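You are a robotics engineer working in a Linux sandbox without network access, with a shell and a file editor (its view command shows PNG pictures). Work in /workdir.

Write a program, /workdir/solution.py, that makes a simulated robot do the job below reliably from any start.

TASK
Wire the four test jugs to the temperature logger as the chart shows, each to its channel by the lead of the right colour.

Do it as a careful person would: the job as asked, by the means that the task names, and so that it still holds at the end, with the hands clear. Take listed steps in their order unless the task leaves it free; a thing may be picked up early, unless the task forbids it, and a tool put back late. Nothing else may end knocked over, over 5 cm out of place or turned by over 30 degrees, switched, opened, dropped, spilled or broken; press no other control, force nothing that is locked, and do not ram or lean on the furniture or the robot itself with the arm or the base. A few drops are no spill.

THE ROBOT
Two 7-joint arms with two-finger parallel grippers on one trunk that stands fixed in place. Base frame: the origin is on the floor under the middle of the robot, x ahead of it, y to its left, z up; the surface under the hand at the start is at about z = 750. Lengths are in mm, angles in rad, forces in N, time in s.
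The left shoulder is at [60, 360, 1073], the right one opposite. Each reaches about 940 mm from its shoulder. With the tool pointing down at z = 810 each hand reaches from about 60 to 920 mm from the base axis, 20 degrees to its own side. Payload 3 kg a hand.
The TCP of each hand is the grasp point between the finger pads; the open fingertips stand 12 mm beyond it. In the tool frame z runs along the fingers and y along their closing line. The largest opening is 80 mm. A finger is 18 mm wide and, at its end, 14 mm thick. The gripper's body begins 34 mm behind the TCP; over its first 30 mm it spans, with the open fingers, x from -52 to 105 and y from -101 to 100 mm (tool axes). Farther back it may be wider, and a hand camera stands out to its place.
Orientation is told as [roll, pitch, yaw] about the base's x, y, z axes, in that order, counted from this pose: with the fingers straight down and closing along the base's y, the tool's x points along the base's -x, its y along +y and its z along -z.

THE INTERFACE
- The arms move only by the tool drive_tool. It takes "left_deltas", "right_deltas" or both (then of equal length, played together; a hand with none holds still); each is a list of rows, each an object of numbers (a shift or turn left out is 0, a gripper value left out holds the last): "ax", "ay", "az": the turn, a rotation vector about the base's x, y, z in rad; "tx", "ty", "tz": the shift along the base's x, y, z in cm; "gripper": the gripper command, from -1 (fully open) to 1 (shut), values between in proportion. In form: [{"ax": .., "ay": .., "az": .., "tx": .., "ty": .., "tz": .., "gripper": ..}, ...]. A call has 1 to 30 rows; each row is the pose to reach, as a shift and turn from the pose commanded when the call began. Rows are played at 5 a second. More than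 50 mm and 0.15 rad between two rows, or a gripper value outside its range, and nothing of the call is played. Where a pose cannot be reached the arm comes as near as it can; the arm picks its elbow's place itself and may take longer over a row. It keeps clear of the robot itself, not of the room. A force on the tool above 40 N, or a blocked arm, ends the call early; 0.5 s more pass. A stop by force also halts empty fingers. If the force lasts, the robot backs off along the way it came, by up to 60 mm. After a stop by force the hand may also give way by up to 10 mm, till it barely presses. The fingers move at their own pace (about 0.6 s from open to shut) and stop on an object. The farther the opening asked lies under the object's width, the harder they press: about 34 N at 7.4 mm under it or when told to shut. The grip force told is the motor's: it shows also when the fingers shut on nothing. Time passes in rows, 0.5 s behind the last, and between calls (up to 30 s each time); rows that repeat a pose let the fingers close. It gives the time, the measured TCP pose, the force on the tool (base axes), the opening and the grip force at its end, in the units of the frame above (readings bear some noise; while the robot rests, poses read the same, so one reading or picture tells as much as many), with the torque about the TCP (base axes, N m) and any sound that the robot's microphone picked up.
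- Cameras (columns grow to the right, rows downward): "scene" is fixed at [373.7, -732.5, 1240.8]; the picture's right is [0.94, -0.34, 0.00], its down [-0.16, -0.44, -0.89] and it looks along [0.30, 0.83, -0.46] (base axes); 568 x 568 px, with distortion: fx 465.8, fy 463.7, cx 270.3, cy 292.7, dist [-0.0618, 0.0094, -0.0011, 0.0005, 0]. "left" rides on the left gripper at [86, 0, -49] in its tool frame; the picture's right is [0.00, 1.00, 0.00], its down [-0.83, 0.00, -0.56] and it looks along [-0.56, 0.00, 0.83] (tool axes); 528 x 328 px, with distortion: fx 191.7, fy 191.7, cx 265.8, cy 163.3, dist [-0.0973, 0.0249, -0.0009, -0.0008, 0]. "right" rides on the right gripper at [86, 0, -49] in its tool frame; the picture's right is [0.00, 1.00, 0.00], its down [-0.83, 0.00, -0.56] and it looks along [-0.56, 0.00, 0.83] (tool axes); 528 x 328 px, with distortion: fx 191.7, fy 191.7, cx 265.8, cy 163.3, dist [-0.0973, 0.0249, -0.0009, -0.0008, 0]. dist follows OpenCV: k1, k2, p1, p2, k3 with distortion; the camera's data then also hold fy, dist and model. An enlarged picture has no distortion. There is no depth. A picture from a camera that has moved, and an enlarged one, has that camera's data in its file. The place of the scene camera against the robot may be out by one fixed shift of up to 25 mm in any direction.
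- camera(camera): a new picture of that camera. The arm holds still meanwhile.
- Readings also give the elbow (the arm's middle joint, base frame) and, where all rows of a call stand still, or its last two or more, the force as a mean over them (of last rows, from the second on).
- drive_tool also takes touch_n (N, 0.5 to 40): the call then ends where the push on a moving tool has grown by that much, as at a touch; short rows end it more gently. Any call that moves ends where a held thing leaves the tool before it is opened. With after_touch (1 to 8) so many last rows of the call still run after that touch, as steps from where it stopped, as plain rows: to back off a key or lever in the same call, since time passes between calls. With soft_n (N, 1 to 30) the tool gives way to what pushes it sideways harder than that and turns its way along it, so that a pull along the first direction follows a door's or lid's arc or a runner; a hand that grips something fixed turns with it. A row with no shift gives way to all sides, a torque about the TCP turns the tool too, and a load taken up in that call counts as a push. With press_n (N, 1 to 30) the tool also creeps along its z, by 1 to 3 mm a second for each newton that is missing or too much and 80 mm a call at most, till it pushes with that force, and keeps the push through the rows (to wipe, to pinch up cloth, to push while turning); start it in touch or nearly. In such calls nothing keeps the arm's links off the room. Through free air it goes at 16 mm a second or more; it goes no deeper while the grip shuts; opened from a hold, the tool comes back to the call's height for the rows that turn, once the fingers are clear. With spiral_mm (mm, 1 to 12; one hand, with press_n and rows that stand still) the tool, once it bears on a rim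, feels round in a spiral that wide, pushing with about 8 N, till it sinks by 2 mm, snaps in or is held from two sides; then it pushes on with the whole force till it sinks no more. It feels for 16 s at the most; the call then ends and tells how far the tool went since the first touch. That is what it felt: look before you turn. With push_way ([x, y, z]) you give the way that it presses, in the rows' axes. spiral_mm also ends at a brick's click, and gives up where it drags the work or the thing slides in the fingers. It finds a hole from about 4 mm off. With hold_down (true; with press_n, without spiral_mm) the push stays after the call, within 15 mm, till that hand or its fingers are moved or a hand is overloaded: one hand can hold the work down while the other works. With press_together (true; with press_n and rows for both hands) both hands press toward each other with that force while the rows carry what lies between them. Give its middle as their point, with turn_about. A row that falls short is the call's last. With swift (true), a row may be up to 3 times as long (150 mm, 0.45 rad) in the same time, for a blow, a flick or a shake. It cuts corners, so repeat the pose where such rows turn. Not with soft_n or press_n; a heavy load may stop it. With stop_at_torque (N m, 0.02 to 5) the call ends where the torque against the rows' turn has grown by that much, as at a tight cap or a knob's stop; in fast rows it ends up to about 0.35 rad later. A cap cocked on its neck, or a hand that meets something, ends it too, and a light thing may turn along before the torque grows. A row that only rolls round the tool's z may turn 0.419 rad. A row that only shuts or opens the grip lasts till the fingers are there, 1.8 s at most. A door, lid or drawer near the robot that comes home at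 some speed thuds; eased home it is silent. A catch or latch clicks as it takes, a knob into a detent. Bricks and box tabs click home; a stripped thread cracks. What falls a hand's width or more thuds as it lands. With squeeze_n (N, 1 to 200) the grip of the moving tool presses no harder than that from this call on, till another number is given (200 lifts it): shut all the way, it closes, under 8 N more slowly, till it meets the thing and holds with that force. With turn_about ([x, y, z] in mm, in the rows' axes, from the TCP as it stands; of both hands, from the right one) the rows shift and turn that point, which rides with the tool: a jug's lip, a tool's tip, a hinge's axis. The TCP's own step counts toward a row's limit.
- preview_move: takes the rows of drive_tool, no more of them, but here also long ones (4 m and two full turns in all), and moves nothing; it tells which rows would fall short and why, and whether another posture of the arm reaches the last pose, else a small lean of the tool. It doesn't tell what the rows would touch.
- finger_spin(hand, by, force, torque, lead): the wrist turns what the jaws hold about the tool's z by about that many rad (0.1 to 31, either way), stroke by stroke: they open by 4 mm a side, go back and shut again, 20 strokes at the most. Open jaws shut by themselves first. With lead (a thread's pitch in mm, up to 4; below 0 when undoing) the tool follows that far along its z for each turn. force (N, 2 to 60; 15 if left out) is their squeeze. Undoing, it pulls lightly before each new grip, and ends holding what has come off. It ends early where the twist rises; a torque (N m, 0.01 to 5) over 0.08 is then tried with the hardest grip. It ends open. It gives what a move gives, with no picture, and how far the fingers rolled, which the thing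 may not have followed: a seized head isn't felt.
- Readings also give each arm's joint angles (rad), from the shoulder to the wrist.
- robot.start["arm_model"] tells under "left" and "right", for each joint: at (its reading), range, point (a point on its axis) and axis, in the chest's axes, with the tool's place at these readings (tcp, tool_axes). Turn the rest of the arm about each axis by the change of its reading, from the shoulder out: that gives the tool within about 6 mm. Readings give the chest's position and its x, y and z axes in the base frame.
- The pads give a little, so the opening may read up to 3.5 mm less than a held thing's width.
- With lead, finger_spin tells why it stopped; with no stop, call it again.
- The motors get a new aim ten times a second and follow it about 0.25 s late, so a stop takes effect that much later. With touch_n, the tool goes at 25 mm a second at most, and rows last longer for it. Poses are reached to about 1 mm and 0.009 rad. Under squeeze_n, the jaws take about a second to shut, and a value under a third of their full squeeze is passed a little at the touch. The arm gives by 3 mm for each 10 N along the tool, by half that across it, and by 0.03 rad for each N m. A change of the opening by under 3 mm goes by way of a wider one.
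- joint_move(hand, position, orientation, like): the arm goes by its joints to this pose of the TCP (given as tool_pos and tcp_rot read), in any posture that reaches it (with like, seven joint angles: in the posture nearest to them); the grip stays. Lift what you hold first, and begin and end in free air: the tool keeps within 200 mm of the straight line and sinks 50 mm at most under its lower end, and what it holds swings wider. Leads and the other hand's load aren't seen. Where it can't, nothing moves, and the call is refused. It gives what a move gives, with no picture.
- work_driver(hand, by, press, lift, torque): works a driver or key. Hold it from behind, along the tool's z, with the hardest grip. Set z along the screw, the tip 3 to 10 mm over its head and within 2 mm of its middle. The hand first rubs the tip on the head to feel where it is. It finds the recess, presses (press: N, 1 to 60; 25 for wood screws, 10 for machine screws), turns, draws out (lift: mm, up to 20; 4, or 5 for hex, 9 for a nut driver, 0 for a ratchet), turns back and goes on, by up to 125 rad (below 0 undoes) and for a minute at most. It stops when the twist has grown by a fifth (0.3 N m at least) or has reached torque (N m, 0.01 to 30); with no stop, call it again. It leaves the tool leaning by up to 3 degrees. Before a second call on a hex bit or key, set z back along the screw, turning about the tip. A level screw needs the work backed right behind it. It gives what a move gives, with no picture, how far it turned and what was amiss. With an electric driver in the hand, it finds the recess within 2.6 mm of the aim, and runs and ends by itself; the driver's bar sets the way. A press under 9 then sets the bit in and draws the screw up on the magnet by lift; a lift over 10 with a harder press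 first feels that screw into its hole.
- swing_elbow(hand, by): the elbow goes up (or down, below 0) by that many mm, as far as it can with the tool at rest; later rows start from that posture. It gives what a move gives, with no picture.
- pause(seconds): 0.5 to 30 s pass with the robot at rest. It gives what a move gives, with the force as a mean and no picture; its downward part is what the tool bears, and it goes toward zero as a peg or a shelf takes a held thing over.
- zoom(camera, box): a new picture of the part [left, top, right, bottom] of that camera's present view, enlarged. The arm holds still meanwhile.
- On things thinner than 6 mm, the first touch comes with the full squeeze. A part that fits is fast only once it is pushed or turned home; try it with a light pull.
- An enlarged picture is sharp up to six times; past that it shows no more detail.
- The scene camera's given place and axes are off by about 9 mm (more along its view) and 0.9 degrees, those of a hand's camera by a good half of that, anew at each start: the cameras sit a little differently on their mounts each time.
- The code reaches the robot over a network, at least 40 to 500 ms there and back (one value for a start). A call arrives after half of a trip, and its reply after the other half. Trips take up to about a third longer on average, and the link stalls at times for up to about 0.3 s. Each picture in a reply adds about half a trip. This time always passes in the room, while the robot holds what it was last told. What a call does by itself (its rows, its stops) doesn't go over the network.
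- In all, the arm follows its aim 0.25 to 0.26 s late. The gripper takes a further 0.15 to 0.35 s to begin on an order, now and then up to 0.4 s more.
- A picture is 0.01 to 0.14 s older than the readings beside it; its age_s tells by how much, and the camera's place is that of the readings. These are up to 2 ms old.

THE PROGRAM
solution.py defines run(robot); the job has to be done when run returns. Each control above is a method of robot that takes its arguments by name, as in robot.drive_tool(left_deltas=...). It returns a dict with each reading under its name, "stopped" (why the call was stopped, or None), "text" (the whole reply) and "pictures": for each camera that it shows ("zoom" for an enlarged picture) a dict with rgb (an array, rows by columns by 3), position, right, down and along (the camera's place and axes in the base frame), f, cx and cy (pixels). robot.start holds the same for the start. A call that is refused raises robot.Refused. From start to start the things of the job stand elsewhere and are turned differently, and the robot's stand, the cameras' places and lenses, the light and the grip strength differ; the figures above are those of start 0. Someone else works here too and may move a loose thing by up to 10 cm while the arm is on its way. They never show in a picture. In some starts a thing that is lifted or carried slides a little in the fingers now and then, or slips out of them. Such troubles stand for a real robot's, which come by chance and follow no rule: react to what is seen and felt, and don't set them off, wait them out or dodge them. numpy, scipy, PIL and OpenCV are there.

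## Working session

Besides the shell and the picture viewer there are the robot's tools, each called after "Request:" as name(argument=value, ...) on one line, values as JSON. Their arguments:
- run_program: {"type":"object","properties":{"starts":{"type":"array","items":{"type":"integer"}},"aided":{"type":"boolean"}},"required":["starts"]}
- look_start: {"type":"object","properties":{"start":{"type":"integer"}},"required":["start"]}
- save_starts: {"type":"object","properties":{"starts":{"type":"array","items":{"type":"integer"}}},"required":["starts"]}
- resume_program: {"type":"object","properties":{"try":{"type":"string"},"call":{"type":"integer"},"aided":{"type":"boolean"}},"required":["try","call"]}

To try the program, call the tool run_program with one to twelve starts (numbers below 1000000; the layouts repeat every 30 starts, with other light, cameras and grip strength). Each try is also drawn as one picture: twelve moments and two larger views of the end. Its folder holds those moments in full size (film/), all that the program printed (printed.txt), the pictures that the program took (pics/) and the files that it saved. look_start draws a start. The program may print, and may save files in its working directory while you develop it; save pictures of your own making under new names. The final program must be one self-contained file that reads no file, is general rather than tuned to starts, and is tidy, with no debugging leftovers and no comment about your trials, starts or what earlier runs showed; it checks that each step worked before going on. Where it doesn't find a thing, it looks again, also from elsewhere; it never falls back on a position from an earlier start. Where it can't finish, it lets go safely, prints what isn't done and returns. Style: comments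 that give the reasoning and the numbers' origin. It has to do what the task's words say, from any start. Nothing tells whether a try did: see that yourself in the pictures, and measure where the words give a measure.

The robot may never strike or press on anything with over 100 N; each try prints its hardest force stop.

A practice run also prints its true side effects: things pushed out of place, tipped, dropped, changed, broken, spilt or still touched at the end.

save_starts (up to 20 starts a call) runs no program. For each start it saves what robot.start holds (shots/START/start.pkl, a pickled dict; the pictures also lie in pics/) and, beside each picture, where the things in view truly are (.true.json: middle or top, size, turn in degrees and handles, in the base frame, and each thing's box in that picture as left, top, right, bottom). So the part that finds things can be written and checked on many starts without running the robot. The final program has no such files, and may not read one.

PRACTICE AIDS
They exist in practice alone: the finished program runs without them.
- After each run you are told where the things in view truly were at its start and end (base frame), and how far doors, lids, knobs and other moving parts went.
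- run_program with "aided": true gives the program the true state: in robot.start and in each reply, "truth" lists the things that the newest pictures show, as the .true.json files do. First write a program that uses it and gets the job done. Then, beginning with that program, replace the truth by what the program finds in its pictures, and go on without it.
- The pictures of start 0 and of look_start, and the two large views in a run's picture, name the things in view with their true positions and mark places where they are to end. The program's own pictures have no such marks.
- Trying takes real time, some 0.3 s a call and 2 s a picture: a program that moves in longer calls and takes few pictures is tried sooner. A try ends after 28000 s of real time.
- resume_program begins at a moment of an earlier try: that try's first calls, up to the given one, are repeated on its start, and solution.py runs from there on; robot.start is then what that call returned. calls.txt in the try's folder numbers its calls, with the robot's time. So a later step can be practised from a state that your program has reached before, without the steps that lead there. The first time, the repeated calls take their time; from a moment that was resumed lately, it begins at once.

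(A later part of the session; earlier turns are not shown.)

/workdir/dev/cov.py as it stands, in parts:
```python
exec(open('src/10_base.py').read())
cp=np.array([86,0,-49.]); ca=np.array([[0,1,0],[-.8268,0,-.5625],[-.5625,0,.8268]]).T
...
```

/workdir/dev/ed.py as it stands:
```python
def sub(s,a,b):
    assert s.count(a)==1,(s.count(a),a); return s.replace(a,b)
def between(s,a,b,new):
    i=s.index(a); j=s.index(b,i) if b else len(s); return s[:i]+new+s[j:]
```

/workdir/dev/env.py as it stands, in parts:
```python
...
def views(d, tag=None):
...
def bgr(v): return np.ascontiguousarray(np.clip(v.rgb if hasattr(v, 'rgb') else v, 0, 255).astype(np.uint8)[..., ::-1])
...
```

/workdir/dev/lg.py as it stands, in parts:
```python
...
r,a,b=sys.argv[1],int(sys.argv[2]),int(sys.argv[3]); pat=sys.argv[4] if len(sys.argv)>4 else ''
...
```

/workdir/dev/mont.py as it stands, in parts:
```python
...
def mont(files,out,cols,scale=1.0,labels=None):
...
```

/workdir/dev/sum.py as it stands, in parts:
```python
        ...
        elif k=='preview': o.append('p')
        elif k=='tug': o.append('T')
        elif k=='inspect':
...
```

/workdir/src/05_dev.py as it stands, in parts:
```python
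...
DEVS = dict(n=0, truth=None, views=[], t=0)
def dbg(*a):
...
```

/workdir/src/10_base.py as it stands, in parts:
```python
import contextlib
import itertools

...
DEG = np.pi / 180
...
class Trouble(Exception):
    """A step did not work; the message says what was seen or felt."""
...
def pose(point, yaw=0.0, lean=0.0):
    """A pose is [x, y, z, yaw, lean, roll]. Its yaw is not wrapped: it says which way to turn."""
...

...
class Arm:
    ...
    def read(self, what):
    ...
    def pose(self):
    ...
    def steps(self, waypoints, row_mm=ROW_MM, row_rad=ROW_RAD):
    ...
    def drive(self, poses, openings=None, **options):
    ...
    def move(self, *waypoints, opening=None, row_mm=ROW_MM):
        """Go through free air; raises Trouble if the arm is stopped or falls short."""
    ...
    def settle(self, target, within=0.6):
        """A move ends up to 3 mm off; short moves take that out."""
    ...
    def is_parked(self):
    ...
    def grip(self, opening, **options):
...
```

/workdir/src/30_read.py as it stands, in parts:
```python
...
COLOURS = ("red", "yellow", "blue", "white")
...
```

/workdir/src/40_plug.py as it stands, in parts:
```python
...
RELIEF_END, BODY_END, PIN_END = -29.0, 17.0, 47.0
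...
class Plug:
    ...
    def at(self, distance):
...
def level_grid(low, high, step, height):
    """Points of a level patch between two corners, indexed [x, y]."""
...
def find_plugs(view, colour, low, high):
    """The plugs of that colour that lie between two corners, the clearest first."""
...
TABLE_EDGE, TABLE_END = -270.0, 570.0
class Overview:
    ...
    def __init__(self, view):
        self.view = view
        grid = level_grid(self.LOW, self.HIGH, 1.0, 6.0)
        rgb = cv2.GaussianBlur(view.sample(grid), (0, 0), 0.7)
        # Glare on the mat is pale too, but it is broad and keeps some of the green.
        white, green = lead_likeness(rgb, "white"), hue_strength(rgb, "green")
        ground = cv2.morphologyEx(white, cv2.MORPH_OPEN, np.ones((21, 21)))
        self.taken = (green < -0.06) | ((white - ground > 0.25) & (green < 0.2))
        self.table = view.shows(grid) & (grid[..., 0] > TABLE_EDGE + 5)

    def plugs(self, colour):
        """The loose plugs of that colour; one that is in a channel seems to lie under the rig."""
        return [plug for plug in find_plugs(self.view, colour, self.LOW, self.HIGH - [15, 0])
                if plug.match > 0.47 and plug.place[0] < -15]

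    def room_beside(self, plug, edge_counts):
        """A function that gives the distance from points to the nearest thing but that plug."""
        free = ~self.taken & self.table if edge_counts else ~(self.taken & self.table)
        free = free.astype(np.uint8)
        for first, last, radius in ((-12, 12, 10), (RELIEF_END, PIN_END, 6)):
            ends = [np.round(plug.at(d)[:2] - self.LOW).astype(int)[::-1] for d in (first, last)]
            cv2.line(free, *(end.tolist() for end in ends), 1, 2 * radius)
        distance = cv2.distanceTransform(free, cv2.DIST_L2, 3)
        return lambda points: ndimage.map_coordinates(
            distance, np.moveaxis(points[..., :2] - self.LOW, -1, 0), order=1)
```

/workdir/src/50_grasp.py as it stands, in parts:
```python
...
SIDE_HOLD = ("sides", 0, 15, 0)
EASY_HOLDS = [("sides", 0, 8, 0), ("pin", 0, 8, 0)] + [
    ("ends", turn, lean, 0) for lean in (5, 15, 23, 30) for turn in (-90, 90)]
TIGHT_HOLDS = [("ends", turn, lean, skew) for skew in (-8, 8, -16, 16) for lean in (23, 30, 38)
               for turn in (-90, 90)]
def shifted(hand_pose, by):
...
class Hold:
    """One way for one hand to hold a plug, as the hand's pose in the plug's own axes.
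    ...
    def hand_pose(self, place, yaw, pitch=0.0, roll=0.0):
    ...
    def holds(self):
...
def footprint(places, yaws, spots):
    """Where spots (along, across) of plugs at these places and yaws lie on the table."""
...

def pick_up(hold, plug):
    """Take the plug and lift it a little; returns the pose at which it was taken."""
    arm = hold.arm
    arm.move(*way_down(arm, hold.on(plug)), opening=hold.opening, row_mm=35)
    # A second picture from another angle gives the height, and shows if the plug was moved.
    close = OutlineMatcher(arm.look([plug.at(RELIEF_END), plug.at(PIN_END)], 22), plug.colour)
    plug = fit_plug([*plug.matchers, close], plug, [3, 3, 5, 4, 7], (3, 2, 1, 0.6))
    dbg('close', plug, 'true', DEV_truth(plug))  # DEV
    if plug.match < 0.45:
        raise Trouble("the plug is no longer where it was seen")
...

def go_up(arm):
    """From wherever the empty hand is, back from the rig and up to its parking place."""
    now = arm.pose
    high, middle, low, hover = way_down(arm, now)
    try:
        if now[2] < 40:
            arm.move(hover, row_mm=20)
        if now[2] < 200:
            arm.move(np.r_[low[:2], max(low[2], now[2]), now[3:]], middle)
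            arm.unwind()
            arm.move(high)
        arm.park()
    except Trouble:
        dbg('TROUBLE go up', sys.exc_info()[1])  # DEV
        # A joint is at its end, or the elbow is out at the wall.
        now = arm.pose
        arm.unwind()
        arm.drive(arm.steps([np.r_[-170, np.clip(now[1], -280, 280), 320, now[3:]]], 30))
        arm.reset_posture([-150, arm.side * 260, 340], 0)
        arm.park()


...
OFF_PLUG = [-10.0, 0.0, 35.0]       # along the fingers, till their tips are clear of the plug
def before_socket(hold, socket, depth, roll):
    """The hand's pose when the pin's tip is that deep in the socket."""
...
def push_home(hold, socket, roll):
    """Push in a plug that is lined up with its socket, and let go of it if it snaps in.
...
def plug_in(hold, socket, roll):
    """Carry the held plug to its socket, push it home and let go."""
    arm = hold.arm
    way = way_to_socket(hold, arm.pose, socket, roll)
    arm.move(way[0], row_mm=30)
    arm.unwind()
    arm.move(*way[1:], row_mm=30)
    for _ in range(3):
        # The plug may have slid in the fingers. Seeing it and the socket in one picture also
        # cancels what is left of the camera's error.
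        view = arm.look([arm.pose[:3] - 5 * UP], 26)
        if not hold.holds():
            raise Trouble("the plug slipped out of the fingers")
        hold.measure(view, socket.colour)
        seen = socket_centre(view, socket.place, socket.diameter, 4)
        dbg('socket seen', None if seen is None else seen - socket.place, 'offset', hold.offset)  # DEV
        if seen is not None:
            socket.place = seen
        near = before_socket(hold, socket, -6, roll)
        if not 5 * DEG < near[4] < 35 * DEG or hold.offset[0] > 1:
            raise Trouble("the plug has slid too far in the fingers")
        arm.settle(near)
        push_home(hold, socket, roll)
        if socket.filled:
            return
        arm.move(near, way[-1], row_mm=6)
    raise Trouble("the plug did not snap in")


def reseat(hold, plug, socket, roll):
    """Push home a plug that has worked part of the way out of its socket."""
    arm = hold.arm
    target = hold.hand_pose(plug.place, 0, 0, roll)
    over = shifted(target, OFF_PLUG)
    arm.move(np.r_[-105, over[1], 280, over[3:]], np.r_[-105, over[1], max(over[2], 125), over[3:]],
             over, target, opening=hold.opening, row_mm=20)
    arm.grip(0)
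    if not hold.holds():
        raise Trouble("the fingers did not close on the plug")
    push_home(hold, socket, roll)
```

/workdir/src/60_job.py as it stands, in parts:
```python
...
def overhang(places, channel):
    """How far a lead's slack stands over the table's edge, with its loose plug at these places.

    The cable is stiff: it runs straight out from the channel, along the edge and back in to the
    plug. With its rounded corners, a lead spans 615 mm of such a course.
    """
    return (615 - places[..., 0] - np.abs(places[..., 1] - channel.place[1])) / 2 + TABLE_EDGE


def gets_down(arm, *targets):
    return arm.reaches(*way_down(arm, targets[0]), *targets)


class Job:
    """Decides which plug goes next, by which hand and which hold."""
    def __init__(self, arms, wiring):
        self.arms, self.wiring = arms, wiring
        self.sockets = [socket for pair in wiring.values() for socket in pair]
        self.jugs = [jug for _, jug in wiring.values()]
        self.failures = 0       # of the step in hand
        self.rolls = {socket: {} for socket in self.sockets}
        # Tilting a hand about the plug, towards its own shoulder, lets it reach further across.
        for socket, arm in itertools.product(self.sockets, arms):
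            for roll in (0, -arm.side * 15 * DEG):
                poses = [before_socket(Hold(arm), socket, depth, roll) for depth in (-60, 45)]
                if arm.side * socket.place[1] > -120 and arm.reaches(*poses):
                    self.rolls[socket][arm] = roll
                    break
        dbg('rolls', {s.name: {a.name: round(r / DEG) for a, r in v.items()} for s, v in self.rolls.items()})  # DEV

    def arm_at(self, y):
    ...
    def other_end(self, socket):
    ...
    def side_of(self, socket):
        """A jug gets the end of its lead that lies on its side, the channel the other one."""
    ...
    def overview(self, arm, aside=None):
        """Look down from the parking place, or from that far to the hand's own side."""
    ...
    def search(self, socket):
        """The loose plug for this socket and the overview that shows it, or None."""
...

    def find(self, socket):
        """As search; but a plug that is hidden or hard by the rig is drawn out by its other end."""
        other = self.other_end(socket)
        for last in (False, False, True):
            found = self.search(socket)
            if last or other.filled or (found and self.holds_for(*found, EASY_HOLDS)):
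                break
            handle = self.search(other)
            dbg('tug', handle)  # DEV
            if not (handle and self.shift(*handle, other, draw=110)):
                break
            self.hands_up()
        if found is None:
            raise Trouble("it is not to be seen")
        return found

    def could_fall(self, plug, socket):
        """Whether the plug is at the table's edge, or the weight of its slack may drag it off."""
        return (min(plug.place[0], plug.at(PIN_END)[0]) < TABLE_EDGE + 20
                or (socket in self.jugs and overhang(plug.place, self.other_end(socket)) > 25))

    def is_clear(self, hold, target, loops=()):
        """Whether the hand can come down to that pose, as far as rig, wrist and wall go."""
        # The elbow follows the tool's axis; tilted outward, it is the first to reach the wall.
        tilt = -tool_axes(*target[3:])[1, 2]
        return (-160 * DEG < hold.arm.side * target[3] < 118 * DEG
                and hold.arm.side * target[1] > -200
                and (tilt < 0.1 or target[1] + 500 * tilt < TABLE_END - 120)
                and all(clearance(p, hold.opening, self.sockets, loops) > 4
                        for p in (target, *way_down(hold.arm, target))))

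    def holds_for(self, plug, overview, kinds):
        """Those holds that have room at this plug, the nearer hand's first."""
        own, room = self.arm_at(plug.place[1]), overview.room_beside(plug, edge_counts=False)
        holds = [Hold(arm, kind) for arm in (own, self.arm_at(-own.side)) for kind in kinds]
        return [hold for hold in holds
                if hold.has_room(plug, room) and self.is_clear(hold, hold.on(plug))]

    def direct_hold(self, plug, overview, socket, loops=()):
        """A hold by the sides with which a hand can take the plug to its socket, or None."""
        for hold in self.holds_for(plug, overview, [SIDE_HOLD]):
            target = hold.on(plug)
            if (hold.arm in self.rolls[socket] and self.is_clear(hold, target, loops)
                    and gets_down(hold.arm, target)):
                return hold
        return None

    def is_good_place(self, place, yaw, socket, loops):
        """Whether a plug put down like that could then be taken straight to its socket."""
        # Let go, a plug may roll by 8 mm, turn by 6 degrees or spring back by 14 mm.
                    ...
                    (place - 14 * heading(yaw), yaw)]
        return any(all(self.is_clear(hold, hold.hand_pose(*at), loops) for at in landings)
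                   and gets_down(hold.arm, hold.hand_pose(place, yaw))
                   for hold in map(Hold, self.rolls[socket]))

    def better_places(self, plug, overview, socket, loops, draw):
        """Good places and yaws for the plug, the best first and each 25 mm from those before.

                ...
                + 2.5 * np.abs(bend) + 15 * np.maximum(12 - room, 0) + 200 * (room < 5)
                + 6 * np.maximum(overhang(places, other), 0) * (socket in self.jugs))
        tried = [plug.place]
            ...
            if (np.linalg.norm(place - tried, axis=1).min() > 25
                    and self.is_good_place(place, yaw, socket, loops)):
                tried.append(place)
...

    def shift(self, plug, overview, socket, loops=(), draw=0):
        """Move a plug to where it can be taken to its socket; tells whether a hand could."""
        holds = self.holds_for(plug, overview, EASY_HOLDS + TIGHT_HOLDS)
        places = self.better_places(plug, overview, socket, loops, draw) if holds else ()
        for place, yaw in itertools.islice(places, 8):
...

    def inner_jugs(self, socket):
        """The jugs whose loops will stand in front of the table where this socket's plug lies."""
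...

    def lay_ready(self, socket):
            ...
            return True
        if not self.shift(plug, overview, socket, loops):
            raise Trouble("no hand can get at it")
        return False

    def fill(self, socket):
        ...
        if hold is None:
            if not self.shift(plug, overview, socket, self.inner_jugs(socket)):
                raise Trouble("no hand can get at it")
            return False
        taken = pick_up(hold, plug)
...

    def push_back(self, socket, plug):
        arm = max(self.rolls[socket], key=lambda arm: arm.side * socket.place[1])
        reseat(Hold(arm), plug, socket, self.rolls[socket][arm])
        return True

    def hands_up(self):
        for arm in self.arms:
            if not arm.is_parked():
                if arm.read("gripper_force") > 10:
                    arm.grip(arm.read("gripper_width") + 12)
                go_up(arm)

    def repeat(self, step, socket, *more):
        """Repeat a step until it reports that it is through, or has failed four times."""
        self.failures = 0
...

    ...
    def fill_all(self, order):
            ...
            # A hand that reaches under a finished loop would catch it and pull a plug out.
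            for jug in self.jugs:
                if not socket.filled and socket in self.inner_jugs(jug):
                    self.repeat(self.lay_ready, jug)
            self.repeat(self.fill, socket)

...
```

```bash
cd /workdir && python3 dev/lg.py 016_start19 335 383 'find|in hand|seen|push|close|touch|width' | cut -c1-170; python3 dev/lg.py 016_start24 305 401 'find|place|touch|width' | cut -c1-130; python3 - <<'E'
import sys; sys.path.insert(0,'dev')
from env import *
def fit(v):
    im=bgr(v); k=min(320/im.shape[1],200/im.shape[0]); return cv2.resize(im,None,fx=k,fy=k,interpolation=cv2.INTER_AREA)
V=[v for v in views('016_start19',None) if 335<=v.n<=380][:6]+[v for v in views('016_start24','overview') if 305<=v.n<=401][:6]
mont([fit(v) for v in V],'v/a.png',3,1,[str(v.n) for v in V])
E
```

```text
337 find jug D right None [<blue [-141.2 -409.1 7.5] -87 -2.4 m0.78>] true [< [-140.3 -409.9 7.6] -87 -3.2>]
338 find jug C right None [<red [-169.1 -313.3 8.1] -34 -0.5 m0.78>] true [< [-167.4 -315. 6.8] -34 1.6>]
340 close <red [-169.1 -313.2 9. ] -34 -1.1 m0.73> true < [-167.4 -315. 6.8] -34 1.6>
343 touch at [0.24 -0.19 -0.45] False
344 width 13.8
348 in hand <red [-64.2 -183.2 210.7] -0 -1.4 m0.66> guess <red [-63.6 -184.1 210.2] 0 0.0> true < [-61.2 -183.8 209.1] 0 0.0>
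348 socket seen [0. 0.13 -0.14] offset [-6.47 -0.98 6.33]
352 push 12 reached 9.8 [-6.3, -0.3, 1.3] False False
353 push 40.0 reached 33.4 [-26.1, -1.6, 2.9] False False
355 in hand <red [-62.2 -184.5 212.1] 1 -2.3 m0.66> guess <red [-55.1 -184.8 210.6] -1 -0.6> true < [-60.2 -185.8 210.3] 0 -1.6>
355 socket seen [0. 0.04 0.18] offset [0.39 -1.21 4.86]
358 push 12 reached 10.0 [-3.7, 3.4, 0.4] False False
359 push 40.0 reached 25.7 [-3.3, 2.3, 0.1] True False
361 in hand <red [-70.4 -185. 210.6] 1 -2.4 m0.67> guess <red [-70. -185.2 210.8] -0 -2.3> true < [-68.2 -185.8 209.3] 0 -1.6>
361 socket seen [0. -0.08 -0.27] offset [0.74 -1.4 5.09]
365 push 12 reached 10.8 [-3.4, 1.7, 1.9] False False
366 push 40.0 reached 27.2 [1.5, 2.3, -0.6] True False
377 find jug C right None [<red [-177.9 -308.2 7.9] -30 -1.2 m0.80>] true [< [-176.7 -309.5 6.8] -30 1.6>]
379 close <red [-177.5 -308.5 8.1] -30 0.8 m0.92> true < [-176.7 -309.5 6.8] -30 1.6>
381 touch at [-0.5 -0.5 -2.23] True
382 width 38.2
383 TROUBLE jug C the fingers did not close on the plug
311 find jug D right None [<blue [-181.6 -410.9 7.4] -100 -5.0 m0.71>] true [< [-180.7 -411.2 8.9] -101 -6.4>]
312 find jug C right None [<red [-169.4 -339.7 8.1] -39 -3.7 m0.73>] true [< [-167.8 -341.5 6.7] -37 1.6>]
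312 place [-113. -336. 7.5] -29 room 15 pull 45 bend 0 pin [-39. 4. -0.]
317 touch at [1.35 -0.29 -2.86] False
318 width 4.8
330 find jug C right None [<red [-112.2 -335.2 8. ] -28 -1.0 m0.75>] true [< [-111.6 -336.4 6.7] -29 1.6>]
330 place [-81. -408. 7.5] -40 room 19 pull 67 bend 0 pin [-28. 8. 0.]
335 touch at [-0.12 -0.15 -1.69] False
336 width 5.0
345 find jug C right None [<red [-80.8 -408.6 7.7] -40 0.2 m0.75>] true [< [-80.4 -410. 6.7] -39 1.6>]
345 place [-161. -448. 7.5] -71 room 16 pull -13 bend 0 pin [-40. 8. 0.]
348 touch at [-1.53 -0.06 15.94] True
353 find jug C right None [<red [-81.4 -408.3 7.8] -40 0.2 m0.74>] true [< [-80.4 -410. 6.7] -39 1.6>]
353 place [-161. -448. 7.5] -71 room 16 pull -13 bend 0 ends [50. 5. 0.]
360 touch at [0.04 -0.72 -0.88] True
361 width 38.9
367 find jug C right None [<red [-80.3 -407.6 7.7] -40 -0.4 m0.77>] true [< [-79.5 -409. 5.9] -39 0.0>]
367 place [-161. -448. 7.5] -71 room 13 pull -13 bend 0 ends [50. 15. 0.]
374 touch at [-0.41 -0.92 -2.43] True
375 width 32.4
386 find jug C right None [<red [-160.8 -447.4 7.7] -73 0.4 m0.71>] true [< [-160.2 -448.3 6.7] -72 1.6>]
386 place [-129. -432. 7.5] -61 room 14 pull -2 bend 0 ends [25. 23. -3.]
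389 touch at [-1.07 -0.72 6.1 ] True
394 find jug C right None [<red [-161. -447.3 7.7] -73 -0.1 m0.72>] true [< [-160.2 -448.3 5.9] -72 0.0>]
394 place [-129. -432. 7.5] -61 room 13 pull -2 bend 0 ends [-1. 22. 7.]
399 touch at [-0.32 0.05 1.44] True
400 width 0.0
```

View /workdir/v/a.png

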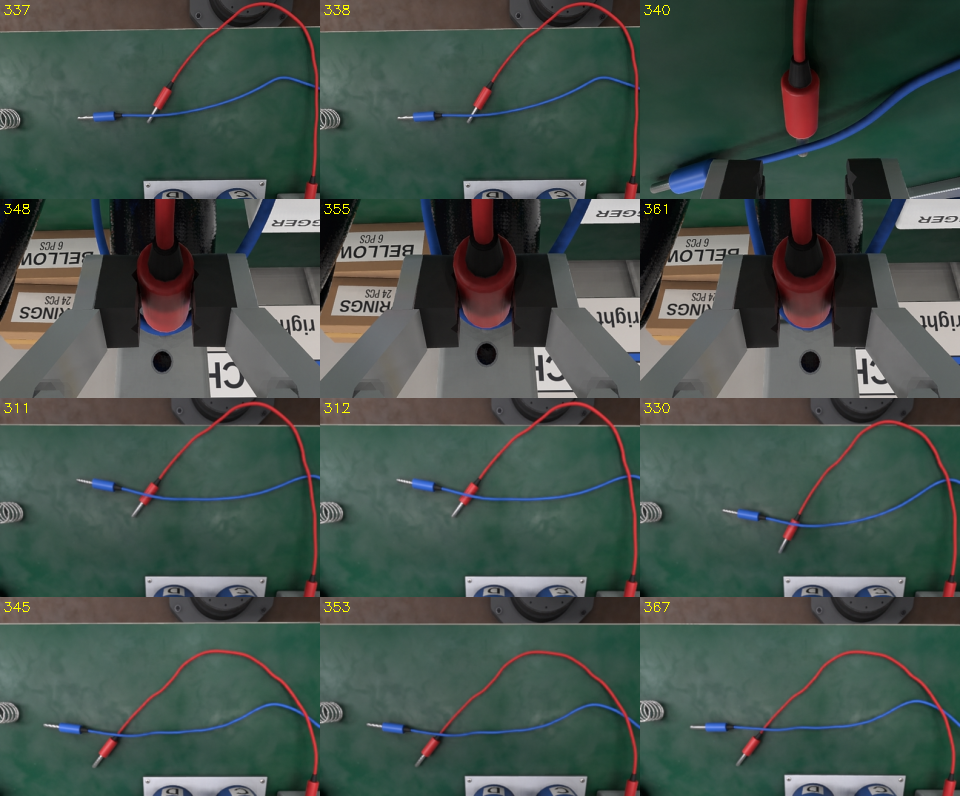

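```bash
cd /workdir && python3 - <<'E'
import sys; sys.path.insert(0,'dev')
from ed import *
p='src/10_base.py'; s=open(p).read()
s=sub(s,"import contextlib\n","import collections\nimport contextlib\n")
open(p,'w').write(s)

p='src/40_plug.py'; s=open(p).read()
s=sub(s,"        self.view = view\n        grid = level_grid(self.LOW","        self.view, self.found = view, {}\n        grid = level_grid(self.LOW")
s=between(s,"        return [plug for plug in find_plugs(self.view","    def room_beside",'''        if colour not in self.found:
            self.found[colour] = find_plugs(self.view, colour, self.LOW, self.HIGH - [15, 0])
        return [plug for plug in self.found[colour] if plug.match > 0.47 and plug.place[0] < -15]

    def other_plugs(self, plug):
        return [other for colour in COLOURS if colour != plug.colour
                for other in self.plugs(colour)[:2]]

''')
open(p,'w').write(s)

p='src/50_grasp.py'; s=open(p).read()
s=sub(s,"    for _ in range(3):\n        # The plug may have slid","    for _ in range(2):\n        # The plug may have slid")
s=sub(s,"def go_up(arm):",'''def let_go(arm):
    """After a step that failed, set down whatever the fingers still hold."""
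    width, now = arm.read("gripper_width"), arm.pose
    if arm.read("gripper_force") < 10:
        return
    with contextlib.suppress(Trouble):      # a caught lead is better let go where it is
        if width > 3 and now[2] > 40:
            arm.move(np.r_[min(now[0], -150), now[1:]], row_mm=15)
            arm.move(np.r_[arm.pose[:2], min(now[2], 60), now[3:]], row_mm=25)
            arm.drive(arm.steps([np.r_[arm.pose[:2], 17, now[3:]]], 2.0), touch_n=5)
    arm.grip(width + 12)


def go_up(arm):''')
s=between(s,"def reseat",None,'''def grip_in_socket(hold, place, roll):
    """Take hold of a plug that sticks in a socket, with its middle at that place."""
    arm, target = hold.arm, hold.hand_pose(place, 0, 0, roll)
    over = shifted(target, OFF_PLUG)
    arm.move(np.r_[-105, over[1], 280, over[3:]], np.r_[-105, over[1], max(over[2], 125), over[3:]],
             over, opening=hold.opening, row_mm=25)
    arm.settle(over, 1.0)
    arm.move(target, row_mm=8)
    arm.settle(target)
    arm.grip(0)
    if not hold.holds():
        raise Trouble("the fingers found no plug in the socket")


def hoist(arm):
    """Lift the held lead till it hangs free, and lower its other end on the hand's own side.

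    A lead hangs 600 mm from the fingers, and 50 mm behind them. The hand goes slowly, so that
    it does not swing, and inward on its way down, so that the plug falls over pointing outward.
    """
    start, landing = arm.pose[1], arm.side * 370
    arm.move(pose([-120, start, 300], 0, 30 * DEG), pose([-100, start, 650], 0, 60 * DEG),
             row_mm=20)
    arm.move(pose([-100, landing, 650], 0, 60 * DEG), pose([-100, landing, 570], 0, 60 * DEG),
             pose([-140, (start + landing) / 2, 300], 0, 30 * DEG), row_mm=10)
''')
open(p,'w').write(s)

p='src/60_job.py'; s=open(p).read()
s=between(s,"    The cable is stiff: it runs","def gets_down",'''    The cable is stiff: it runs straight out from the channel to a bend, and from there straight
    to the plug, 590 mm in all. Slack of 50 mm stays put; twice that can drag the plug off.
    """
    out, aside = -places[..., 0], places[..., 1] - channel.place[1]
    return (590 ** 2 - out ** 2 - aside ** 2) / (2 * (590 - out)) + TABLE_EDGE


def cable_gap(places, yaws, plugs):
    """How near to these plugs the last 200 mm of a lead pass, with its end at places and yaws."""
    cable = footprint(places, yaws, [(along, 0) for along in range(-200, 41, 20)])
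    gaps = [np.linalg.norm(cable - plug.at(along)[:2], axis=-1).min(-1)
            for plug in plugs for along in (-10, 35)]
    return np.min(gaps, 0) if gaps else np.inf


''')
s=sub(s,"""        self.failures = 0       # of the step in hand
""","""        self.failures = 0       # of the step in hand
        self.rescues = collections.Counter()
        self.last_shifted = None
""")
s=between(s,"    def find(self","    def could_fall",'''    def find(self, socket):
        """As search; but a plug that is hidden or hard by the rig is fetched by its other end."""
        other, found = self.other_end(socket), self.search(socket)
        rescue = self.lay_anew if other.filled else self.tug
        kinds = EASY_HOLDS + TIGHT_HOLDS if other.filled else EASY_HOLDS
        while not (found and self.holds_for(*found, kinds)) and self.rescues[socket, rescue] < 2:
            self.rescues[socket, rescue] += 1
            dbg('tug')  # DEV
            rescue(other)
            self.hands_up()
            found = self.search(socket)
        if not (found or other.filled or socket in self.jugs):
            found = self.search(other)      # the ends are alike; the jug's is fetched later
        if not found:
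            raise Trouble("it is not to be seen")
        return found

    def tug(self, socket):
        """Draw a lead along the table by this socket's plug."""
        found = self.search(socket)
        if found:
            self.shift(*found, socket, draw=110)

    def lay_anew(self, socket):
        """Unplug a lead, lay its loose end on the open table, and plug it in again."""
        hold, roll = self.own_hold(socket)
        socket.filled = False
        grip_in_socket(hold, socket.place - [BODY_END, 0, 0], roll)
        hold.arm.move(before_socket(hold, socket, -20, roll), row_mm=3)
        hoist(hold.arm)
        plug_in(hold, socket, roll)

    def own_hold(self, socket):
        arm = self.arm_at(socket.place[1])
        return Hold(arm), self.rolls[socket].get(arm, 0)

''')
s=sub(s,"self.other_end(socket)) > 25))","self.other_end(socket)) > 45))")
s=sub(s,"""        for hold in self.holds_for(plug, overview, [SIDE_HOLD]):
""","""        # A cable across the pin would be carried along and pinched against the socket.
        beside_pin = list(itertools.product(range(17, 48, 6), (-8, 8)))
        room = overview.room_beside(plug, edge_counts=False)
        if room(footprint(plug.place, plug.yaw, beside_pin)).reshape(-1, 2).min(0).max() < 2:
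            return None
        for hold in self.holds_for(plug, overview, [SIDE_HOLD]):
""")
s=sub(s,"""                + 6 * np.maximum(overhang(places, other), 0) * (socket in self.jugs))""","""                + 6 * np.maximum(35 - cable_gap(places, yaws, overview.other_plugs(plug)), 0)
                + 6 * np.maximum(overhang(places, other) - 15, 0) * (socket in self.jugs))""")
s=sub(s,"def better_places(self, plug, overview, socket, loops, draw):","def better_places(self, plug, overview, socket, draw):")
s=sub(s,"self.is_good_place(place, yaw, socket, loops)","self.is_good_place(place, yaw, socket)")
s=sub(s,"def is_good_place(self, place, yaw, socket, loops):","def is_good_place(self, place, yaw, socket):")
s=sub(s,"        return any(all(self.is_clear(hold, hold.hand_pose(*at), loops)","        loops = self.inner_jugs(socket)\n        return any(all(self.is_clear(hold, hold.hand_pose(*at), loops)")
s=sub(s,"def shift(self, plug, overview, socket, loops=(), draw=0):","def shift(self, plug, overview, socket, draw=0):")
s=sub(s,"self.better_places(plug, overview, socket, loops, draw)","self.better_places(plug, overview, socket, draw)")
s=sub(s,"                    pick_up(hold, plug)\n                    put_down","                    self.last_shifted = socket\n                    pick_up(hold, plug)\n                    put_down")
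s=sub(s,"    def inner_jugs",'''    def free(self, plug, overview, socket):
        """Shift the plug; or, if that has just been done, a lead that still lies across it."""
        for other in overview.other_plugs(plug) if self.last_shifted is socket else ():
            its_sockets = [s for s in self.wiring[other.colour] if not s.filled]
            if its_sockets and cable_gap(other.place, other.yaw, [plug]) < 30:
                its_socket = max(its_sockets, key=lambda s: self.side_of(s) * other.place[1])
                dbg('neighbour', other)  # DEV
                if self.shift(other, overview, its_socket):
                    return
        if not self.shift(plug, overview, socket):
            raise Trouble("no hand can get at it")

    def inner_jugs''')
s=sub(s,"""        if not self.shift(plug, overview, socket, loops):
            raise Trouble("no hand can get at it")
""","        self.free(plug, overview, socket)\n")
s=sub(s,"""            if not self.shift(plug, overview, socket, self.inner_jugs(socket)):
                raise Trouble("no hand can get at it")
""","            self.free(plug, overview, socket)\n")
s=between(s,"    def push_back","    def repeat",'''    def push_back(self, socket, plug):
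        """Push home a plug that has worked part of the way out of its socket."""
        hold, roll = self.own_hold(socket)
        grip_in_socket(hold, np.r_[plug.place[0], socket.place[1:]], roll)
        push_home(hold, socket, roll)
        return True

    def hands_up(self):
        for arm in self.arms:
            if not arm.is_parked():
                let_go(arm)
                go_up(arm)

''')
s=between(s,"            for jug in self.jugs:\n                if not socket.filled and socket in","            self.repeat(self.fill",'''            # Laying one plug ready can disturb its neighbour, hence twice.
            outer = [jug for jug in self.jugs if socket in self.inner_jugs(jug)]
            for jug in [socket, *outer] * 2 if outer and not socket.filled else ():
                self.repeat(self.lay_ready, jug)
''')
open(p,'w').write(s)
p='dev/sum.py'; s=open(p).read()
s=s.replace("        elif k=='tug'","        elif k=='neighbour': o.append('N')\n        elif k=='tug'")
open(p,'w').write(s)
E
cat > src/98_dev.py <<'E'
# practice only: after the channels are in, lay one jug plug over the table's edge  # DEV
_fill_all = Job.fill_all  # DEV
def _fa(self, order):  # DEV
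    if not DEVS.get('did'):  # DEV
        DEVS['did'] = 1  # DEV
        _fill_all(self, order[:4])  # DEV
        x = self.arms[0].link.origin[0]  # DEV
        jug = self.wiring['red' if x < 670 else 'white' if x < 720 else 'yellow'][1]  # DEV
        self.repeat(self.lay_ready, jug)  # DEV
        plug, ov = self.find(jug); hold = self.direct_hold(plug, ov, jug); pick_up(hold, plug); a = hold.arm  # DEV
        a.move(np.r_[-315, a.side * 200, 60, a.pose[3], 0, 0], row_mm=20); a.grip(40); dbg('SABOTAGE'); self.hands_up()  # DEV
    _fill_all(self, order)  # DEV
Job.fill_all = _fa  # DEV
E
./build.sh
```

```text
1469 solution.py
```

Request:
run_program(starts=[24,23,28], aided=true)

```text
start 24: the program ran to its end; ended at 917 s after 548 calls; force stops 0; side effects: none; picture: runs/017_start24/film.png
truly, at the start (base frame, mm): yellow lead middle [479.0, 197.0, 753.0]; yellow plug middle [473.0, 473.0, 757.0], turned -178.0 degrees; yellow plug middle [483.0, -80.0, 757.0], turned -180.0 degrees; white lead middle [574.0, 143.0, 753.0]; white plug middle [585.0, 420.0, 757.0], turned -176.0 degrees; white plug middle [563.0, -133.0, 757.0], turned 176.0 degrees; red lead middle [418.0, 107.0, 753.0]; red plug middle [422.0, 384.0, 757.0], turned 180.0 degrees; red plug middle [413.0, -170.0, 757.0], turned 178.0 degrees; blue lead middle [522.0, 135.0, 753.0]; blue plug middle [516.0, 412.0, 757.0], turned -178.0 degrees; blue plug middle [525.0, -142.0, 757.0], turned -180.0 degrees; large steel spring middle [505.0, -470.0, 766.0], turned -90.0 degrees; marker pen middle [875.0, -340.0, 759.0], turned -70.0 degrees; box of springs middle [1000.0, -230.0, 850.0], turned -96.0 degrees
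truly, at the end (base frame, mm): yellow lead middle [520.0, 275.0, 842.0]; yellow plug middle [637.0, 400.0, 967.0], turned 95.0 degrees; yellow plug middle [637.0, 125.0, 793.0], turned 106.0 degrees; white lead middle [526.0, 223.0, 828.0]; white plug middle [637.0, 285.0, 967.0], turned -95.0 degrees; white plug middle [637.0, 175.0, 793.0], turned -91.0 degrees; red lead middle [508.0, -56.0, 834.0]; red plug middle [637.0, 25.0, 793.0], turned 92.0 degrees; red plug middle [637.0, -85.0, 967.0], turned -91.0 degrees; blue lead middle [533.0, -62.0, 833.0]; blue plug middle [637.0, 75.0, 793.0], turned -95.0 degrees; blue plug middle [637.0, -200.0, 967.0], turned -90.0 degrees; large steel spring middle [505.0, -470.0, 766.0], turned -90.0 degrees; white pump bellows middle [495.0, -550.0, 770.0], turned -90.0 degrees; marker pen middle [875.0, -340.0, 759.0], turned -70.0 degrees

start 23: the program ran to its end; ended at 1094 s after 702 calls; force stops 1, the hardest at 47 N; side effects: none; picture: runs/017_start23/film.png
truly, at the start (base frame, mm): yellow lead middle [504.0, 73.0, 753.0]; yellow plug middle [478.0, 349.0, 757.0], turned -174.0 degrees; yellow plug middle [527.0, -203.0, 757.0], turned -176.0 degrees; white lead middle [622.0, -53.0, 753.0]; white plug middle [621.0, 224.0, 757.0], turned -174.0 degrees; white plug middle [621.0, -330.0, 757.0], turned 178.0 degrees; red lead middle [480.0, -86.0, 753.0]; red plug middle [478.0, 191.0, 757.0], turned -179.0 degrees; red plug middle [481.0, -363.0, 757.0], turned 180.0 degrees; blue lead middle [550.0, 11.0, 753.0]; blue plug middle [522.0, 287.0, 757.0], turned -174.0 degrees; blue plug middle [576.0, -264.0, 757.0], turned -175.0 degrees
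truly, at the end (base frame, mm): yellow lead middle [576.0, 126.0, 835.0]; yellow plug middle [687.0, 250.0, 967.0], turned 91.0 degrees; yellow plug middle [687.0, -25.0, 793.0], turned -93.0 degrees; white lead middle [608.0, 64.0, 849.0]; white plug middle [687.0, 25.0, 793.0], turned 92.0 degrees; white plug middle [687.0, 135.0, 967.0], turned 92.0 degrees; red lead middle [567.0, -212.0, 828.0]; red plug middle [687.0, -125.0, 793.0], turned 90.0 degrees; red plug middle [687.0, -235.0, 967.0], turned -90.0 degrees; blue lead middle [574.0, -217.0, 840.0]; blue plug middle [687.0, -75.0, 793.0], turned 91.0 degrees; blue plug middle [687.0, -350.0, 967.0], turned -90.0 degrees; large steel spring middle [555.0, -620.0, 766.0], turned -90.0 degrees; white pump bellows middle [545.0, -700.0, 770.0], turned -90.0 degrees; marker pen middle [925.0, -490.0, 759.0], turned -70.0 degrees

start 28: the program ran to its end; ended at 1070 s after 638 calls; force stops 2, the hardest at 40 N; side effects: none; picture: runs/017_start28/film.png
truly, at the start (base frame, mm): yellow lead middle [560.0, 25.0, 753.0]; yellow plug middle [558.0, 302.0, 757.0], turned -179.0 degrees; yellow plug middle [560.0, -252.0, 757.0], turned 179.0 degrees; white lead middle [649.0, -33.0, 753.0]; white plug middle [649.0, 244.0, 757.0], turned -174.0 degrees; white plug middle [649.0, -310.0, 757.0], turned 178.0 degrees; red lead middle [533.0, -80.0, 753.0]; red plug middle [539.0, 197.0, 757.0], turned 179.0 degrees; red plug middle [526.0, -357.0, 757.0], turned 178.0 degrees; blue lead middle [622.0, 78.0, 753.0]; blue plug middle [642.0, 354.0, 757.0], turned 177.0 degrees; blue plug middle [601.0, -198.0, 757.0], turned 175.0 degrees
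truly, at the end (base frame, mm): yellow lead middle [613.0, 157.0, 865.0]; yellow plug middle [737.0, 300.0, 967.0], turned 91.0 degrees; yellow plug middle [737.0, 25.0, 793.0], turned 91.0 degrees; white lead middle [627.0, 79.0, 846.0]; white plug middle [737.0, 185.0, 967.0], turned 90.0 degrees; white plug middle [737.0, 75.0, 793.0], turned -91.0 degrees; red lead middle [595.0, -147.0, 860.0]; red plug middle [737.0, -75.0, 793.0], turned 91.0 degrees; red plug middle [737.0, -185.0, 967.0], turned -92.0 degrees; blue lead middle [634.0, -136.0, 852.0]; blue plug middle [737.0, -25.0, 793.0], turned -96.0 degrees; blue plug middle [737.0, -300.0, 967.0], turned -90.0 degrees; large steel spring middle [605.0, -570.0, 766.0], turned -90.0 degrees; white pump bellows middle [595.0, -650.0, 770.0], turned -90.0 degrees; marker pen middle [975.0, -440.0, 759.0], turned -70.0 degrees
```

```bash
cd /workdir && python3 dev/sum.py 017
```

```text
23:  Crs Cr Drs Dr 1re 1rs+ 3le 3ls+ 2rpe 2rs+ 4le 4ls+ Bln Bl Bls Bl? Bl60? Br? Bl420? Br60?T[!325 stopped in row 19 (left hand): the arm][!328 stopped in row 2 (left hand): the arm ] Bl Ale Al Ble Ble Bl Aln Al Bls Bls+ Cr Drs Dr Cr Dr Crs+ Als+ Drs+ I1(-5.2,0.12) I1(-5.1,0.28) 1r? 1r60[!554 stopped in row 21 (left hand): the for] 1r? 1r60e 1r? 1r60e 1r? 1r60s+ | el 490 HARD 325 326 327 328 554
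24:  Crs Cr 1re 1rs+ 3ls+ 2rs+ 4le 4ls+ Crs Crs Cr Crs Bls Bl Als Al Bl Al Bls+ Cr? Cr60? Cl? Cr420? Cl60?T+ Crs Crs Cr Drn Dr Cr Dr Crs+ Als+ Drs+ | el 369 
28:  Ble Bl Drs Dr 1re 1rs+ 3le 3ls+ 2re[!183 stopped in row 4 (right hand): the hel] 2rNn 2re[!216 stopped in row 3 (right hand): the hel] 2rs@+ 4le 4ls+ Ale Al Als Crs Cr Drs Dr Crs Cr Dr Crs+ Bls Bl Al? Al60? Ar? Al420? Ar60?T+ Ale Al Bl Al Bls@+ Als+ Dr[!505 something is in the fingers' way] Dr[!513 something is in the fingers' way] Dr[!521 something is in the fingers' way] Dr[!529 something is in the fingers' way] I | el 421 HARD 513 521
```

```bash
cd /workdir && python3 dev/lg.py 017_start23 323 331 T | cut -c1-220; python3 dev/lg.py 017_start23 554 554 T;  python3 dev/lg.py 017_start23 550 554 'find|place'; python3 dev/lg.py 017_start28 500 600 'find|place|touch|close' | cut -c1-130 | head -8;  python3 dev/lg.py 017_start28 513 513 T; python3 dev/lg.py 017_start24 55 260 'find jug C|place' | cut -c1-100; python3 - <<'E'
import sys; sys.path.insert(0,'dev')
from env import *
def fit(v):
    im=bgr(v); k=min(320/im.shape[1],200/im.shape[0]); return cv2.resize(im,None,fx=k,fy=k,interpolation=cv2.INTER_AREA)
V=[v for v in views('017_start28',None) if 500<=v.n<=505]+[v for v in views('017_start23','overview') if 332<=v.n<=340 or 550<=v.n<=554][-3:]+[v for v in views('017_start28','pick_up') if 170<=v.n<=183]
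mont([fit(v) for v in V],'v/a.png',3,1,[str(v.n) for v in V])
E
```

```text
323 547.1 l [-111.1 74. 456.4] [0. -43. -0.] F [1.0, 0.0, -0.7] w 13.5 [1. -0.1 -0.3 2. -0.7 0.7 1.1] el 386
324 549.7 l [-100.1 75.4 648.9] [-1. -60. 1.] F [-0.3, 0.0, -1.0] w 13.5 [0.9 -0.2 -0.2 1.8 -0.9 0.8 1.1] el 397
325 553.9 l [-100.6 240.7 648.9] [-0. -60. 0.] F [0.4, -0.1, -1.1] w 13.5 [0.9 -0.5 -0.4 2. -0.9 0.7 0.9] el 489 ['the left forearm leant on something, up to 12 N', 'row 19 (left hand): the arm was blocked (forearm on so
326 554.9 l [-105.3 237. 646.2] [-1. -60. 1.] F [0.1, 0.4, -0.6] w 13.5 [0.9 -0.5 -0.4 2. -0.9 0.7 0.9] el 490 ['the left forearm leant on something, up to 28 N', 'row 2 (left hand): the arm was blocked (forearm on somet
327 556.1 l [-105.3 237.3 646.7] [-1. -60. 1.] F [0.5, -0.8, 0.3] w 25.4 [0.9 -0.5 -0.4 2. -0.9 0.7 0.9] el 490 ['the left forearm leant on something, up to 12 N', 'heard: thud']
328 557.8 l [-104.8 240.5 626.6] [-1. -56. 1.] F [0.0, 0.0, -0.8] w 80.0 [0.8 -0.4 -0.4 2.1 -0.8 0.7 0.8] el 476 ['the left forearm leant on something, up to 38 N', 'hardest press of base, trunk or arm so far: 35 N', 'ro
329 558.7 l [-105. 240.2 626.8] [-1. -56. 1.] F [-0.5, 0.9, 0.7] w 80.0 [0.8 -0.4 -0.4 2.1 -0.8 0.7 0.8] el 476 {'hand': 'left', 'by': 150} ['hardest press of base, trunk or arm so far: 35 N']
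330 561.5 l [-171.7 241.1 319.8] [-1. -56. 1.] F [-0.3, -0.3, 0.2] w 80.0 [0.5 -0.3 -0.2 2.6 -1.9 0.3 2. ] el 438 ['hardest press of base, trunk or arm so far: 35 N']
331 564.9 l [-149.6 259.6 340.2] [-0. -0. 0.] F [0.5, 0.4, -0.5] w 80.0 [0.1 -0.1 0.2 2.2 0. 1.1 0.3] el 389 {'hand': 'left', 'position': [544.5868681059923, 210.67193075576782, 1091.05604822721], 'orientation': [0.0, -0
554 951.4 l [-135.5 185.1 116.8] [-81. -6. 2.] F [-3.0, 4.1, 0.3] w 42.4 [0.1 0.3 0.3 2.3 -0.1 0.5 -1. ] el 371 ['hardest press of base, trunk or arm so far: 35 N', 'row 21 (left hand): force passed its limit at 47 N (the readings
550 find channel 1 right None [] true []
553 find channel 1 right 60 [<white [-127.5 160.4 7.6] -31 -1.3 m0.51>] true [< [-132.9 155.4 17.5] 106 -47.0>]
553 place [-177. 80. 7.5] -61 room 17 pull 24 bend 0 ends [-121. 5. -0.]
501 close <blue [-102.3 -388.5 7.9] -77 1.1 m0.73> true < [-103.3 -387.8 7.4] -77 1.6>
505 touch at [0.05 0.04 6.79] True
510 find jug D right None [<blue [-102.8 -389.1 7.6] -77 -0.3 m0.82>] true [< [-103.3 -387.8 7.4] -77 1.6>]
512 close <blue [-102.3 -389. 7.6] -77 0.7 m0.72> true < [-103.3 -387.8 7.4] -77 1.6>
513 touch at [0.01 0.57 12.02] True
518 find jug D right None [<blue [-102.7 -389.1 7.6] -77 -0.3 m0.83>] true [< [-103.3 -387.8 7.4] -77 1.6>]
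520 close <blue [-102.3 -388.9 7.7] -77 0.5 m0.72> true < [-103.3 -387.8 7.4] -77 1.6>
521 touch at [-0.04 1.79 13.63] True
513 975.8 r [-103.8 -381.6 26.7] [-77. -15. 0.] F [-0.3, 0.3, 0.5] w 26.2 [0.3 0.6 -0.3 2.1 -0.3 0.4 1.6] el -318 {'touch_n': 6} ['row 9 (right hand): force passed its limit at 40 N (the readings are from after the stop); the comm
68 find jug C right None [<red [-231.5 -259.8 8.1] -91 1.2 m0.78>] true [< [-231. -261.9 6.3] -90 0.
68 place [-201. -368. 7.5] -84 room 34 pull 110 bend 0 sides [-91. 8. -0.]
88 find jug C right None [<red [-203.2 -367.9 7.9] -85 -1.1 m0.84>] true [< [-202.6 -368.9 6.3] -85 
89 place [-81. -424. 7.5] -90 room 68 pull 201 bend 0 ends [-1. 5. 0.]
179 place [-177. 152. 7.5] 68 room 12 pull -1 bend 0 ends [-5. 5. -0.]
218 find jug C right None [<red [-202.8 -385.2 8. ] -55 -2.6 m0.80>] true [< [-202.1 -386.6 7.1] -54
218 place [-169. -360. 7.5] -41 room 13 pull 4 bend 0 sides [-55. 8. 0.]
237 find jug C right None [<red [-169. -361.8 7.9] -42 -2.9 m0.78>] true [< [-167.7 -363. 6.3] -40 0
237 place [-201. -392. 7.5] -57 room 14 pull 2 bend 0 sides [-42. 8. 0.]
253 find jug C right None [<red [-199.5 -393.2 7.9] -58 -1.6 m0.82>] true [< [-198.5 -395.2 6.3] -58
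254 find jug C right None [<red [-199.6 -393.2 7.9] -58 -1.7 m0.82>] true [< [-198.5 -395.2 6.3] -58
```

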